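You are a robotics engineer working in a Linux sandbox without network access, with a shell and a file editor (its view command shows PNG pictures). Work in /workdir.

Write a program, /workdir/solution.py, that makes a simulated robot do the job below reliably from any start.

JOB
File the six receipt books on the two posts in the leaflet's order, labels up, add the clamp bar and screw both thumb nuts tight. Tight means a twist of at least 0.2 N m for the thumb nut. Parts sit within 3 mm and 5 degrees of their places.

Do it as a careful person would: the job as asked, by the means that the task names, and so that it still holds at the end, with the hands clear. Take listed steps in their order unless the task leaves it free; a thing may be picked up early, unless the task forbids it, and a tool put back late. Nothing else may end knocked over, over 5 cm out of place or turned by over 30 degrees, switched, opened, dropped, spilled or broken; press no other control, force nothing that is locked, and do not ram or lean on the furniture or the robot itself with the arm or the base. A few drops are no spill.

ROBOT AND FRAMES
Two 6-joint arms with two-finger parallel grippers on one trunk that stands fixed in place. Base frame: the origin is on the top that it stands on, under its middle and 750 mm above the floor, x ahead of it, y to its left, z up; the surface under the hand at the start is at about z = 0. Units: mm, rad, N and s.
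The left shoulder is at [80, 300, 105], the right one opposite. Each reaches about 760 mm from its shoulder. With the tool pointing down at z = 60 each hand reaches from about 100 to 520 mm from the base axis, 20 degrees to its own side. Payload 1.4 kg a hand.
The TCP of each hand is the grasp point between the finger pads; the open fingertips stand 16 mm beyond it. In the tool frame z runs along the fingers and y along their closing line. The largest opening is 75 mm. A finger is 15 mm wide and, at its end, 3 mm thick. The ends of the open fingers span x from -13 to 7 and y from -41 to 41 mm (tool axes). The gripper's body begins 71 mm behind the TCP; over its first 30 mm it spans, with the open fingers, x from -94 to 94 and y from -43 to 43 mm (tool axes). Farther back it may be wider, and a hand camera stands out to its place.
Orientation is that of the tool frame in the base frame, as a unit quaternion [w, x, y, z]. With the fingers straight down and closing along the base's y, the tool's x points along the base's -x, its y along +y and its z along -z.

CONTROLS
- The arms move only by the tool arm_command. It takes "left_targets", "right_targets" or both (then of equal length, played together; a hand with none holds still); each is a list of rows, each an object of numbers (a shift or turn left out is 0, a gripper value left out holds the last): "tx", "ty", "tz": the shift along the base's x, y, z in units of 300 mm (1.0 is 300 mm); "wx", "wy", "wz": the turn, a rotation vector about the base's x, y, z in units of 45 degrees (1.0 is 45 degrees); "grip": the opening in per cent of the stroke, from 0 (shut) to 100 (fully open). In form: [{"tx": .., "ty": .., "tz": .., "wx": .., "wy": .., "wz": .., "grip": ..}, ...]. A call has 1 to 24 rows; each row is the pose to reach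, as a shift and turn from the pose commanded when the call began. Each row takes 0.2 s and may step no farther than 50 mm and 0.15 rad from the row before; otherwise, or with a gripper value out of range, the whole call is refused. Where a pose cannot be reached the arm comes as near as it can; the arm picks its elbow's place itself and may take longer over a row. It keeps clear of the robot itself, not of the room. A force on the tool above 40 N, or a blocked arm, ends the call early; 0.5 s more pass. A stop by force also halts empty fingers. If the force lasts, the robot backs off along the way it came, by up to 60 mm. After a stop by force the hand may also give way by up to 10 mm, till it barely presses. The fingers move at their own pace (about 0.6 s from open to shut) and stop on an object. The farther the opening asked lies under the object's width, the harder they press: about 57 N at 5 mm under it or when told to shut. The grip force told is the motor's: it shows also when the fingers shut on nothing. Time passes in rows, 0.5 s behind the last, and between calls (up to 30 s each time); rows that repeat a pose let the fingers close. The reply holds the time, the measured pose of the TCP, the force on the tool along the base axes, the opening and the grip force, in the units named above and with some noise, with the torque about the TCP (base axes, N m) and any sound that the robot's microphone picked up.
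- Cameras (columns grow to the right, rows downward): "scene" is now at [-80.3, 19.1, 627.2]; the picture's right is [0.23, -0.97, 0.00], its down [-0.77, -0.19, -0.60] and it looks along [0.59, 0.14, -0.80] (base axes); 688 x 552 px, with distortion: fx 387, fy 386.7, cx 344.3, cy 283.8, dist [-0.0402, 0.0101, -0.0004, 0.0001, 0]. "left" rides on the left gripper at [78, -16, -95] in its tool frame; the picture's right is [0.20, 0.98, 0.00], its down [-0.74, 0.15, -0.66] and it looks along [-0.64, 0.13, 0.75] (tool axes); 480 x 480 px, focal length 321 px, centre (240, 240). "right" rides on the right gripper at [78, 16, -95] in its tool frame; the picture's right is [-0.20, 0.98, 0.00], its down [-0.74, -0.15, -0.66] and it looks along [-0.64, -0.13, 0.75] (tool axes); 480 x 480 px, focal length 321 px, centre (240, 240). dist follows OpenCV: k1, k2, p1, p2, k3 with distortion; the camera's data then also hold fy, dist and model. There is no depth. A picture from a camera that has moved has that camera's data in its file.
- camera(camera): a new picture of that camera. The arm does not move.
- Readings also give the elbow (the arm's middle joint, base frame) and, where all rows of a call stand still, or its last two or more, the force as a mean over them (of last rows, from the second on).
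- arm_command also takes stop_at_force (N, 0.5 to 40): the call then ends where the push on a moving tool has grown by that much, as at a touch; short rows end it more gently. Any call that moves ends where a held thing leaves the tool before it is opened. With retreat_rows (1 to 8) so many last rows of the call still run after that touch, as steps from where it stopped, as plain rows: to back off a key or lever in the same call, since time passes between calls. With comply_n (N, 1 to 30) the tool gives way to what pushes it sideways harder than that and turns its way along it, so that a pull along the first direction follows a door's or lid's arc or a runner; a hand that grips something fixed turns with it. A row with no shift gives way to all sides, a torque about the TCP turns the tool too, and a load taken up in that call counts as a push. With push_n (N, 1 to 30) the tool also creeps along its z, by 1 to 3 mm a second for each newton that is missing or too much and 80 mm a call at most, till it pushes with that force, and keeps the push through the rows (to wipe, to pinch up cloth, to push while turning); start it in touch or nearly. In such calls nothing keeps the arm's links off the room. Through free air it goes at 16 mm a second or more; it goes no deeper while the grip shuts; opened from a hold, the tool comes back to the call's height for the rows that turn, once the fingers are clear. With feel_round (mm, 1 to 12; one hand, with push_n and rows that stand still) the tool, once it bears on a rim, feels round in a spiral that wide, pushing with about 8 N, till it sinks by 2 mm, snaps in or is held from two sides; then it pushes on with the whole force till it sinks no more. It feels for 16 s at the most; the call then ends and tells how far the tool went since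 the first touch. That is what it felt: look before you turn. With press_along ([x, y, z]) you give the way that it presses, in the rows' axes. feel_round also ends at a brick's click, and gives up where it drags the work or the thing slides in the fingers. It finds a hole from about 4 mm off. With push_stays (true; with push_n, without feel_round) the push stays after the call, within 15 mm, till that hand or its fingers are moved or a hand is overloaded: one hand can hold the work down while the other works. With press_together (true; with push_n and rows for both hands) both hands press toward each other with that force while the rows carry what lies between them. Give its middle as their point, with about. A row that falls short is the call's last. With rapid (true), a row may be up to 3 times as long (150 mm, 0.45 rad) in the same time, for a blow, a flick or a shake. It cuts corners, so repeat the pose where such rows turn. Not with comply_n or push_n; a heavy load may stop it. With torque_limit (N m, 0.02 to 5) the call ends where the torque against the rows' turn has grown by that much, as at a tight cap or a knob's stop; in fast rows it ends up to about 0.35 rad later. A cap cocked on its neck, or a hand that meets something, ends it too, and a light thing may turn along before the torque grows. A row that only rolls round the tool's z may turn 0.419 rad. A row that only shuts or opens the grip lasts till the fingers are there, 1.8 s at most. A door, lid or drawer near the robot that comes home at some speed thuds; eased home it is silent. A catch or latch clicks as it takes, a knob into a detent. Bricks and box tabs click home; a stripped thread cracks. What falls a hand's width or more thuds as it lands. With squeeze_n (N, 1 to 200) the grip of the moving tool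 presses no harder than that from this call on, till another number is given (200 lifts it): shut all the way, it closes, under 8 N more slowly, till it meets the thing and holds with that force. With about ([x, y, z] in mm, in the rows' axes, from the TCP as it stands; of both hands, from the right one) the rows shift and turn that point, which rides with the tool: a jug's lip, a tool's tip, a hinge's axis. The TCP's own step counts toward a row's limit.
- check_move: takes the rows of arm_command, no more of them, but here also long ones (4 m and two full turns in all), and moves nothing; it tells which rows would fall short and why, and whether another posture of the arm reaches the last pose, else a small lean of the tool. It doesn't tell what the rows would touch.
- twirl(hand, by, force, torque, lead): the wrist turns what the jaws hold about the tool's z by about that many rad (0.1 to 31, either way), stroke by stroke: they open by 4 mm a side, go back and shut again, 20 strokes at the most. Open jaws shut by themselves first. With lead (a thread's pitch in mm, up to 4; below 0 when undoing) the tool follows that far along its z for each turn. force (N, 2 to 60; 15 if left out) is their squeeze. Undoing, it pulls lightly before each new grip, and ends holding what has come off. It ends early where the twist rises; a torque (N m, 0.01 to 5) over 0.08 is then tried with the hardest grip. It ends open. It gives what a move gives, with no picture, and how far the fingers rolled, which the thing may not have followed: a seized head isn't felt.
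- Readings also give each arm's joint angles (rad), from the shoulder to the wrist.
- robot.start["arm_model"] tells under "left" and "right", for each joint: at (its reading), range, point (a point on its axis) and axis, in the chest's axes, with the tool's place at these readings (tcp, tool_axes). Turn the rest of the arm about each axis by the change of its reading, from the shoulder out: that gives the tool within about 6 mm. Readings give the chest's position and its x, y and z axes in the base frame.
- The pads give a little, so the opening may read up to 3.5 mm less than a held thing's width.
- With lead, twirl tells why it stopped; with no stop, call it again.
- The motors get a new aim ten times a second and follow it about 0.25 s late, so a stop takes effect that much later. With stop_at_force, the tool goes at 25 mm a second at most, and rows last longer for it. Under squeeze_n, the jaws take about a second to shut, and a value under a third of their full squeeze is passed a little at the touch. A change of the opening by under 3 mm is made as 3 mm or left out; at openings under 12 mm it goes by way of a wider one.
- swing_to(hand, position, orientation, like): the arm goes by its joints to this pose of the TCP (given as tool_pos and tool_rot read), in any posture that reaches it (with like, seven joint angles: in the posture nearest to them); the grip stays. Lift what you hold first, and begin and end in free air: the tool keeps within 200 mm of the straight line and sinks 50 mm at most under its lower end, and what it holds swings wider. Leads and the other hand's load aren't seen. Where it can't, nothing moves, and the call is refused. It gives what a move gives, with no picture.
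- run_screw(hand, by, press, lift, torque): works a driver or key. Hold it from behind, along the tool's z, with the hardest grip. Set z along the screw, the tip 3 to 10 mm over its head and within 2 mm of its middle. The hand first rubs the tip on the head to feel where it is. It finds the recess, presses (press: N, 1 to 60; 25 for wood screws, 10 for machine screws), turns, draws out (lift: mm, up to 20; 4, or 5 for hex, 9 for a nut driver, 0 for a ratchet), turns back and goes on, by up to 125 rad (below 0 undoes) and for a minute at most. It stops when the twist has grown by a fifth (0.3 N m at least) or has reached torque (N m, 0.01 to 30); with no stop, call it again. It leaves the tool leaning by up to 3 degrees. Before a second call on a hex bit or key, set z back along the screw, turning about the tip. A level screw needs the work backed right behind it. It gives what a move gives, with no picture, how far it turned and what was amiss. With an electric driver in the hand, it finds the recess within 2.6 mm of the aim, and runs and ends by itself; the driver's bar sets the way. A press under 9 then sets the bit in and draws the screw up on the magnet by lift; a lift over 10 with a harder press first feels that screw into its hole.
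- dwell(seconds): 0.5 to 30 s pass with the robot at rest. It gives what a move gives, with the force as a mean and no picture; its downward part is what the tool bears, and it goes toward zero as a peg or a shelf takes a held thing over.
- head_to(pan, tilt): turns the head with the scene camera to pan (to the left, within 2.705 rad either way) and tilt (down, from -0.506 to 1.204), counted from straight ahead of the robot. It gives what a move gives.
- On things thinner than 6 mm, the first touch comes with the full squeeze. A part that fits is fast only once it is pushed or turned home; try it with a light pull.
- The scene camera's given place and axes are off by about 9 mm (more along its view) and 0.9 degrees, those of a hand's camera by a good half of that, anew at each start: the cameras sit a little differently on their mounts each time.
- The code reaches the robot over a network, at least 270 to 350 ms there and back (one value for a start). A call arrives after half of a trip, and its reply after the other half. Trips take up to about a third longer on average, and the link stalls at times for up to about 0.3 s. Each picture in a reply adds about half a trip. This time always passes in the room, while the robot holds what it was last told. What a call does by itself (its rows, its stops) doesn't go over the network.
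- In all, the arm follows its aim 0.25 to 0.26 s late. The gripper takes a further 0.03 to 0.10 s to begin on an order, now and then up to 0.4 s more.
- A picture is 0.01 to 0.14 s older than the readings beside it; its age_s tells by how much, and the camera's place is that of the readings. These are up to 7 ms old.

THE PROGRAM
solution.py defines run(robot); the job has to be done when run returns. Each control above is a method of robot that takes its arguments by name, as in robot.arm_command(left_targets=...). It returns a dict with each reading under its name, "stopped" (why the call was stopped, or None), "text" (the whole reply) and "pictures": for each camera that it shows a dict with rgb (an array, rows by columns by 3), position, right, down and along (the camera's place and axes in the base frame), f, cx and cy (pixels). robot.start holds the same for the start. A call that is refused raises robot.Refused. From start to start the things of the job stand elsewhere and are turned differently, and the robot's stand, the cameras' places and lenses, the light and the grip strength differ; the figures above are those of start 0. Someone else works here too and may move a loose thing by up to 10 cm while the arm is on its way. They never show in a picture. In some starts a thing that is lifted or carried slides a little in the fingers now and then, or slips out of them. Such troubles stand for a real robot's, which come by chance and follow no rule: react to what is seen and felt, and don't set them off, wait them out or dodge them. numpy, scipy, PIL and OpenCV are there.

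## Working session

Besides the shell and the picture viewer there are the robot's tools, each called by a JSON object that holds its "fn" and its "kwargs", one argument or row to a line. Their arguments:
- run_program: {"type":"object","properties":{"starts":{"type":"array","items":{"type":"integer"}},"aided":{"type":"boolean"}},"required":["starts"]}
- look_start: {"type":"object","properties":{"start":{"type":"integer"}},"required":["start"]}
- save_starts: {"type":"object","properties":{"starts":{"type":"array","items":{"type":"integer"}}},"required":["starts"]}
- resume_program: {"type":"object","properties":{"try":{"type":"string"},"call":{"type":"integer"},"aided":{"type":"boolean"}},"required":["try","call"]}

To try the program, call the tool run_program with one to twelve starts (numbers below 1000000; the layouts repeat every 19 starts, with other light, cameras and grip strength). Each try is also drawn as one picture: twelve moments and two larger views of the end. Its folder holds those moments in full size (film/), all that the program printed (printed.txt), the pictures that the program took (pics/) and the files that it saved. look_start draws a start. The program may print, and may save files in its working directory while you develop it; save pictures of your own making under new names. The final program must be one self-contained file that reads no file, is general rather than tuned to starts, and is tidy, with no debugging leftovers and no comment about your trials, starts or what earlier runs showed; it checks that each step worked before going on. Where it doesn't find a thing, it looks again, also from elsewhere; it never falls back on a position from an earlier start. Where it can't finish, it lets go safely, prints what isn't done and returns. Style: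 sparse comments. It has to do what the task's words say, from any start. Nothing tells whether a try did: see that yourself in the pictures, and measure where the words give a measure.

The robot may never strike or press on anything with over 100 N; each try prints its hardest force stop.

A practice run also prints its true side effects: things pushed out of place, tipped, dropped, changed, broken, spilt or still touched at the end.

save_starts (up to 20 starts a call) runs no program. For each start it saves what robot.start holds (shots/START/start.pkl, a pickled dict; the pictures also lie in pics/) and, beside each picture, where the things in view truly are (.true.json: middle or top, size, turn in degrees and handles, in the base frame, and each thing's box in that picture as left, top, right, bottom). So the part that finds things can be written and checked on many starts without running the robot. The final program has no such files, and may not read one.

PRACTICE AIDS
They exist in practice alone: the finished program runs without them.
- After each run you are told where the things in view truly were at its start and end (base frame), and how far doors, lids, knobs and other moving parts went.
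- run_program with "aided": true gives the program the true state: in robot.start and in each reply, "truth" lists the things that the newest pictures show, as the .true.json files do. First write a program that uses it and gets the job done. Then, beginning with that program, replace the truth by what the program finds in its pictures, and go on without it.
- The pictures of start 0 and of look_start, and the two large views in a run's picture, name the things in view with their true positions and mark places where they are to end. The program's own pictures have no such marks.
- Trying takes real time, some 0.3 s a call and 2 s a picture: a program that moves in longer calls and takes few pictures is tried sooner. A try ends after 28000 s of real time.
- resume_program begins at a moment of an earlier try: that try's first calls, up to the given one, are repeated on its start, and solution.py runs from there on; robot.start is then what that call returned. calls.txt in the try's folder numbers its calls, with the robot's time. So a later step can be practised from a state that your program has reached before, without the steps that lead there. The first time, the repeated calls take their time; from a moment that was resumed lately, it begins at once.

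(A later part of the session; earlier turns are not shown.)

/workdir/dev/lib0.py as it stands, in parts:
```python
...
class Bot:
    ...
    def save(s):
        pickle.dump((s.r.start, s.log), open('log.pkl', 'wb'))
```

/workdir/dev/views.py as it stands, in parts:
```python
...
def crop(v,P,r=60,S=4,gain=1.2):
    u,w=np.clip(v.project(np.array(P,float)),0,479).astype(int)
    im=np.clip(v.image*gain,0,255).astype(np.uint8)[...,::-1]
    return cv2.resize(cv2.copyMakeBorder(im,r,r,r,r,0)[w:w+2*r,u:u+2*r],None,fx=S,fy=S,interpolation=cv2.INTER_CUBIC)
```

```bash
cd /workdir; cmp solution.py dev/final_v3.py && cmp solution.py runs/038_start370/solution.py && echo same; cat > /tmp/rec.py <<'E'
import glob,re,os,json
for d in sorted(glob.glob('runs/03[78]_*')):
    C=[l.split() for l in open(d+'/calls.txt')]
    C=[(int(c[0]),float(c[1]),c[3]) for c in C]
    pics=sorted((int(os.path.basename(p).split('_')[0]),os.path.basename(p)[:-4]) for p in glob.glob(d+'/pics/*.png'))
    cams=[c[0] for c in C if c[2]=='camera']
    pp=[p for n,p in pics if n>0]
    m=dict(zip(cams,pp)) if len(cams)==len(pp) else None
    dw=[c[0] for c in C if c[2]=='dwell']
    ev=[n for i,n in enumerate(dw) if (i==0 or n-dw[i-1]>5) and n<C[-1][0]-8]
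    print(d,len(cams),len(pp),'events',len(ev))
    for n in ev:
        before=[k for k in cams if k<n][-3:]
        print('    call',n,'t',C[n-1][1],'since pic',n-before[-1],[m[k] for k in before] if m else before)
E
python3 /tmp/rec.py
```

```text
same
runs/037_start360 108 108 events 0
runs/037_start361 91 91 events 0
runs/037_start362 98 98 events 0
runs/037_start363 111 111 events 0
runs/037_start364 109 109 events 2
    call 75 t 173.7 since pic 7 ['072_right', '085_left', '087_left']
    call 229 t 491.7 since pic 6 ['257_left', '259_left', '261_left']
runs/037_start365 87 87 events 0
runs/037_start366 87 87 events 0
runs/037_start367 93 93 events 0
runs/037_start368 130 130 events 14
    call 94 t 215.3 since pic 1 ['103_left', '113_left', '117_left']
    call 534 t 1348.3 since pic 6 ['567_left', '576_left', '584_left']
    call 560 t 1421.6 since pic 16 ['584_left', '596_scene', '600_left']
    call 574 t 1453.3 since pic 4 ['600_left', '623_scene', '627_left']
    call 588 t 1485.5 since pic 4 ['627_left', '637_scene', '641_left']
    call 684 t 1769.4 since pic 4 ['715_right', '733_right', '740_left']
    call 698 t 1801.5 since pic 4 ['740_left', '750_scene', '754_left']
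    call 714 t 1839.9 since pic 6 ['754_left', '764_scene', '768_left']
    call 728 t 1871.6 since pic 4 ['768_left', '780_scene', '784_left']
    call 743 t 1906.6 since pic 5 ['784_left', '794_scene', '798_left']
    call 758 t 1941.9 since pic 5 ['798_left', '809_scene', '813_left']
    call 772 t 1973.1 since pic 4 ['813_left', '824_scene', '828_left']
    call 787 t 2007.8 since pic 5 ['828_left', '838_scene', '842_left']
    call 801 t 2039.7 since pic 4 ['842_left', '853_scene', '857_left']
runs/037_start369 94 94 events 0
runs/038_start368 105 105 events 4
    call 483 t 1218.0 since pic 11 ['517_right', '521_right', '528_left']
    call 629 t 1646.3 since pic 11 ['549_left', '673_left', '679_right']
    call 644 t 1681.5 since pic 5 ['679_right', '696_scene', '700_left']
    call 679 t 1766.0 since pic 4 ['715_right', '730_right', '736_left']
runs/038_start370 92 92 events 1
    call 75 t 168.2 since pic 1 ['090_left', '092_left', '094_left']
runs/038_start387 110 110 events 2
    call 82 t 175.3 since pic 2 ['091_left', '093_left', '102_left']
    call 250 t 528.7 since pic 1 ['272_scene', '288_left', '290_left']
runs/038_start406 102 102 events 1
    call 613 t 1613.7 since pic 4 ['645_right', '663_right', '670_left']
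```

```bash
cd /workdir; python3 - <<'E'
from PIL import Image, ImageDraw
import glob
ds=sorted(glob.glob('runs/03[78]_*'))
W=Image.new('RGB',(5*330,3*330))
for i,d in enumerate(ds):
    ps=sorted(glob.glob(d+'/pics/*.png'),key=lambda p:int(p.split('/')[-1].split('_')[0]))
    im=Image.open(ps[-1]).convert('RGB').crop((90,0,420,330)); ImageDraw.Draw(im).text((4,4),d[5:],fill=(255,0,0))
    W.paste(im,(i%5*330,i//5*330))
W.save('/tmp/ends.png')
E
```

```text
(no output)
```

View /tmp/ends.png

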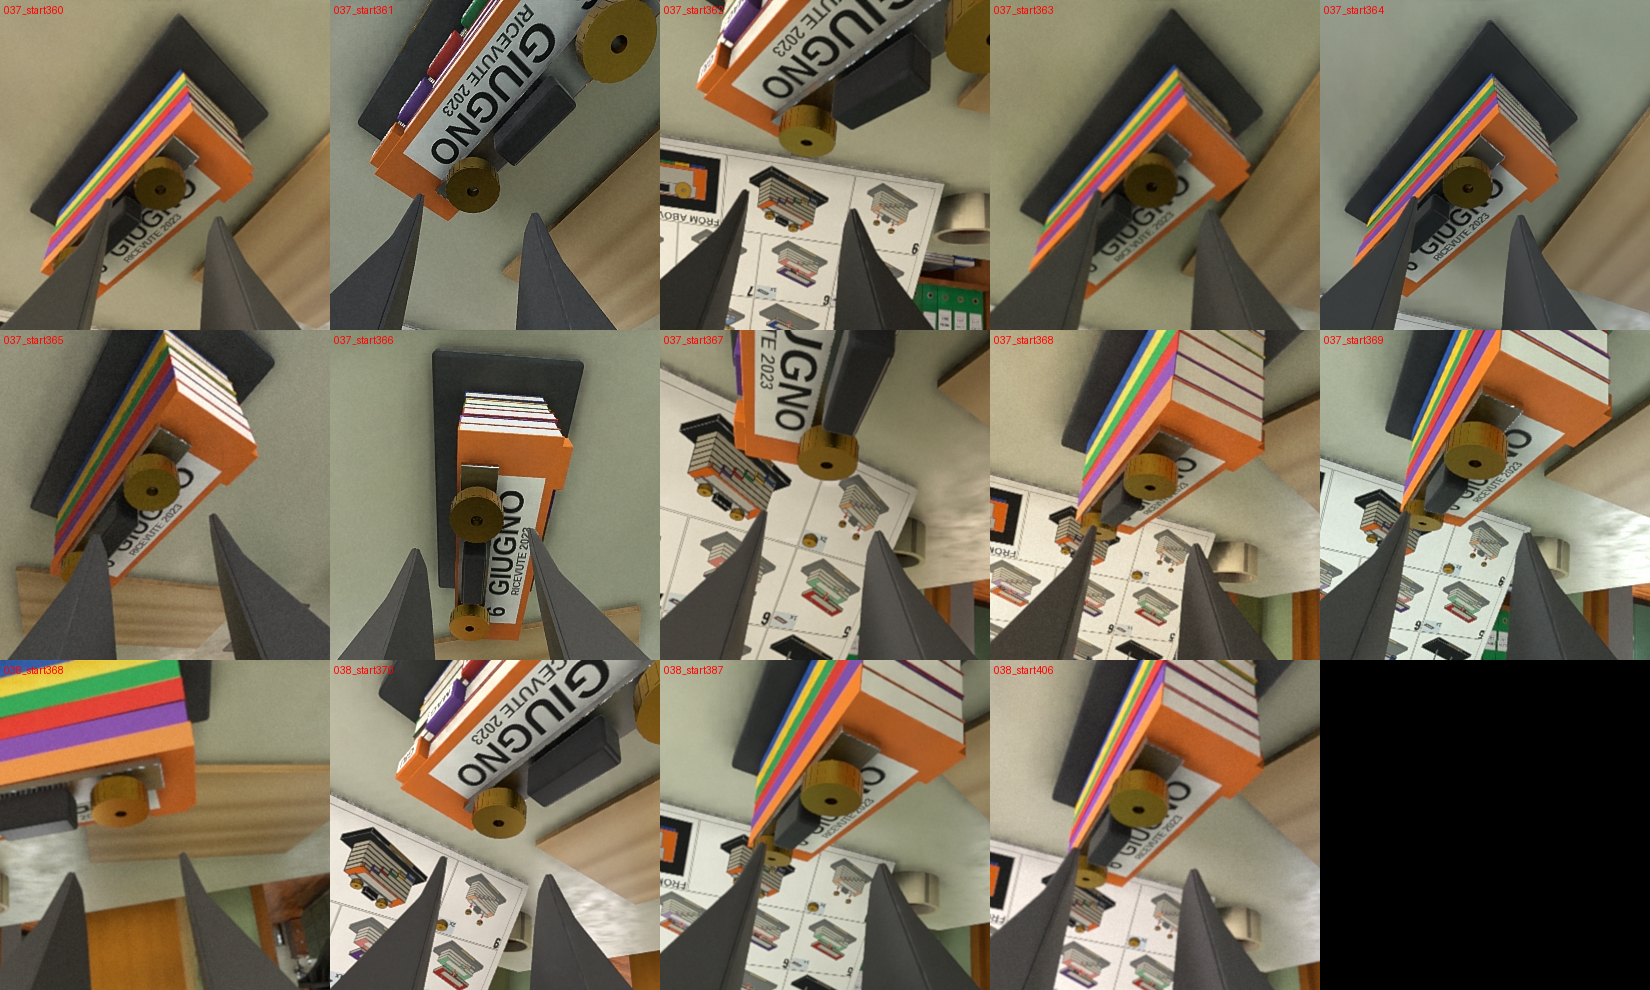

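```bash
cd /workdir; python3 - <<'E'
from PIL import Image, ImageDraw
import glob,os
ev=[('037_start364',87),('037_start364',261),('037_start368',117),('038_start370',94),('038_start387',102),('038_start387',290)]
W=Image.new('RGB',(5*300,6*300))
for r,(d,n) in enumerate(ev):
    ps=sorted(glob.glob(f'runs/{d}/pics/*.png'),key=lambda p:int(os.path.basename(p).split('_')[0]))
    i=[int(os.path.basename(p).split('_')[0]) for p in ps].index(n)
    for c,p in enumerate(ps[i-2:i+3]):
        im=Image.open(p).convert('RGB')
        if 'scene' in p: im=im.crop((144,60,544,460))
        im=im.resize((300,300)); ImageDraw.Draw(im).text((4,4),d[-3:]+' '+os.path.basename(p),fill=(255,0,0))
        W.paste(im,(c*300,r*300))
W.save('/tmp/ev.png')
E
for x in "037_start364 66 80" "037_start364 221 234"; do set -- $x; sed -n "$2,$3p" runs/$1/calls.txt | tr '\n' ';'; echo; done
```

```text
66 156.6 s camera;67 158.2 s arm_command;68 158.5 s camera;69 159.8 s arm_command;70 161.4 s arm_command;71 164.6 s arm_command;72 167.8 s arm_command;73 169.8 s arm_command;74 172.4 s arm_command;75 173.7 s dwell;76 174.9 s arm_command;77 177.8 s arm_command;78 179.1 s dwell;79 184.6 s arm_command;80 184.9 s camera;
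221 475.6 s camera;222 477.6 s arm_command;223 477.9 s camera;224 479.7 s arm_command;225 481.1 s arm_command;226 484.4 s arm_command;227 487.6 s arm_command;228 490.4 s arm_command;229 491.7 s dwell;230 493.0 s arm_command;231 496.2 s arm_command;232 497.5 s dwell;233 499.8 s arm_command;234 500.1 s camera;
```

View /tmp/ev.png

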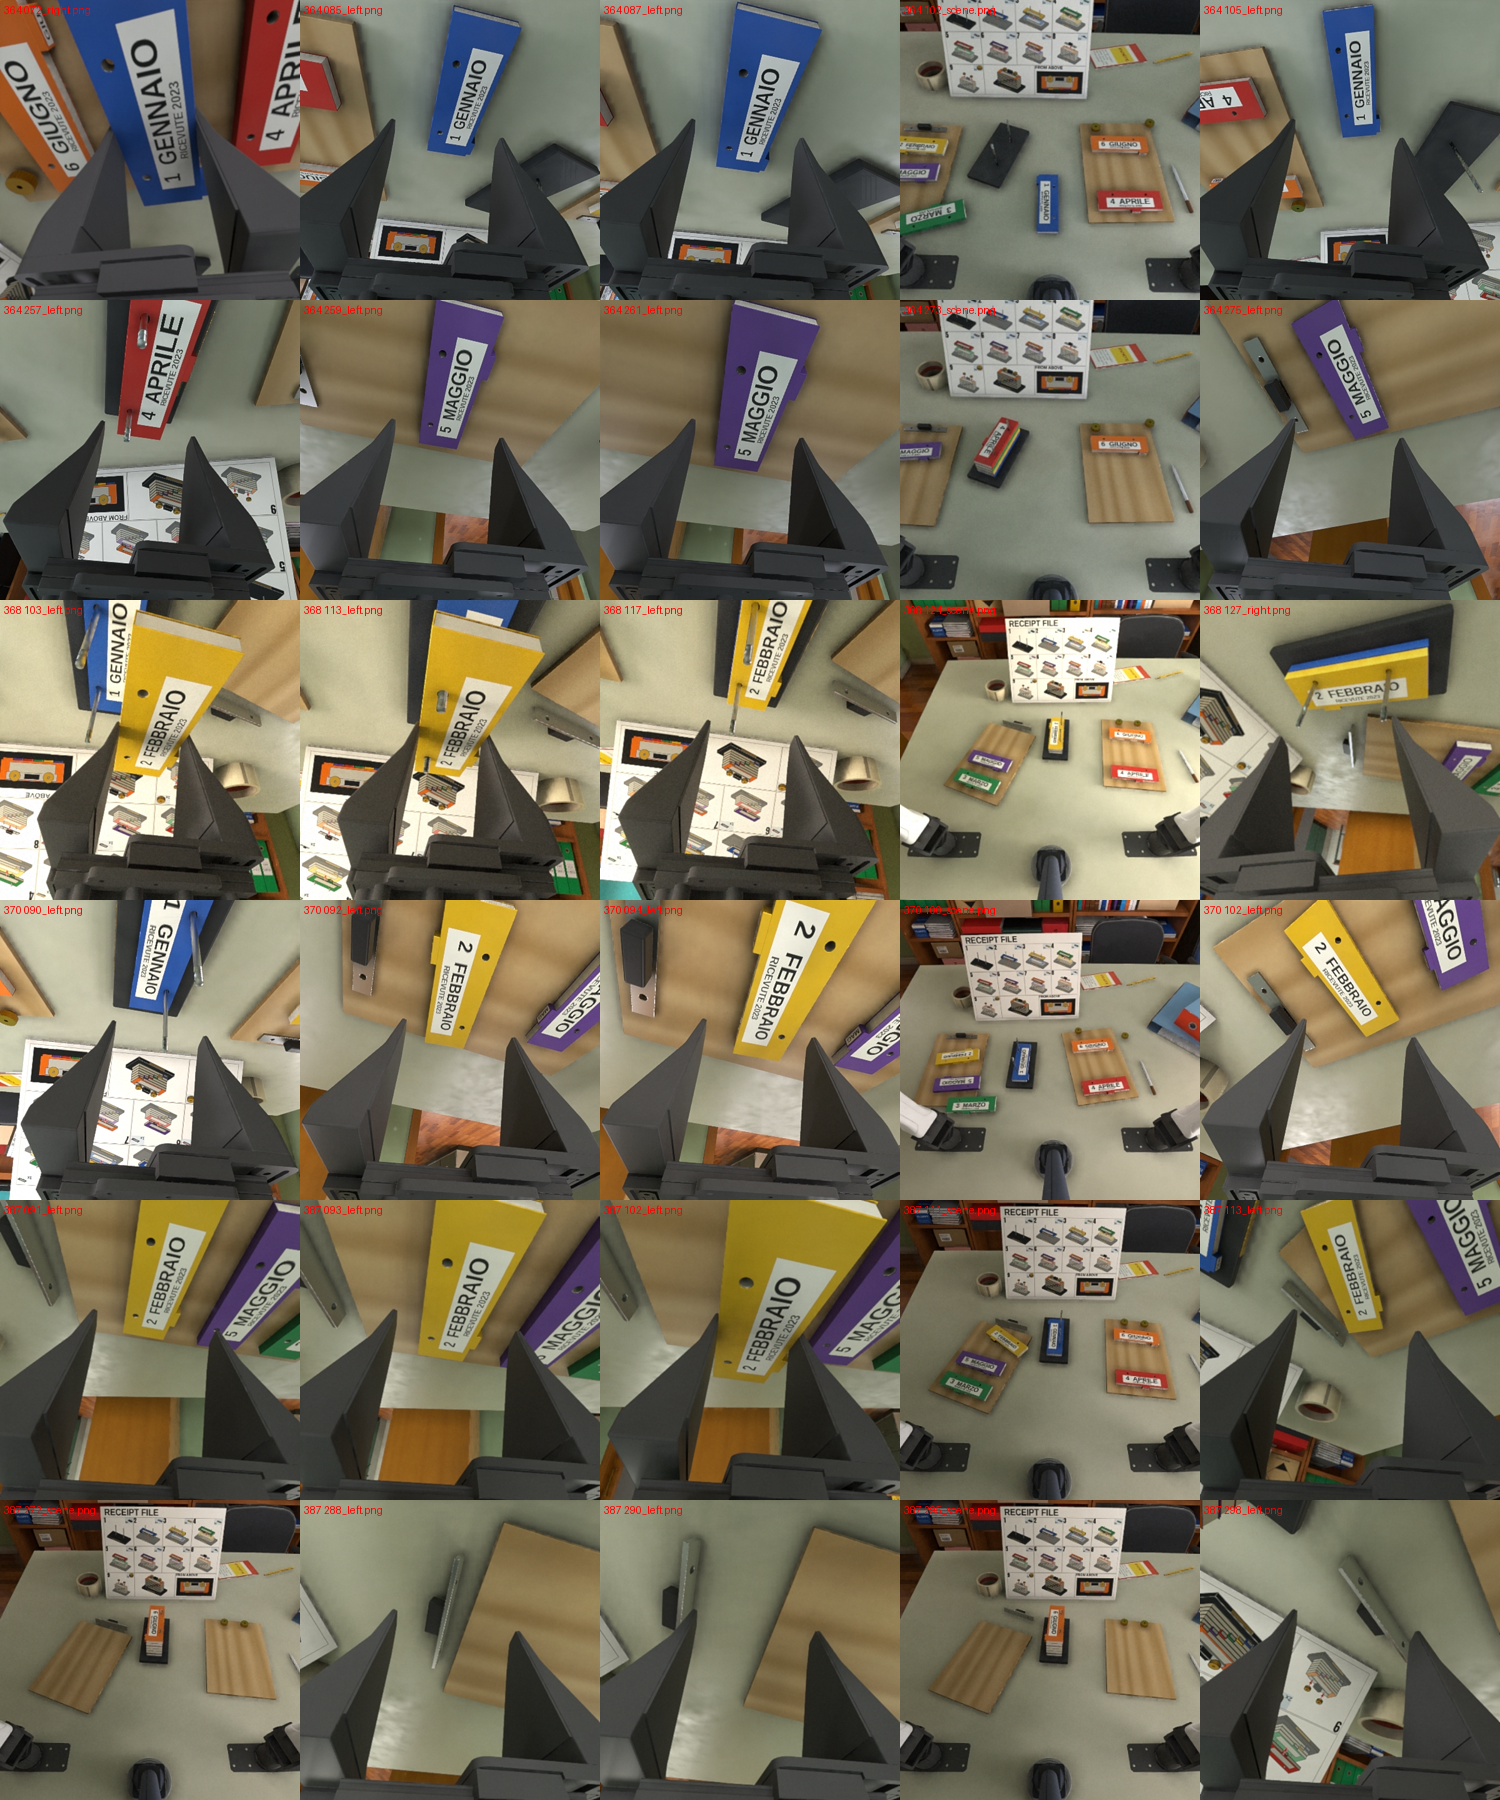

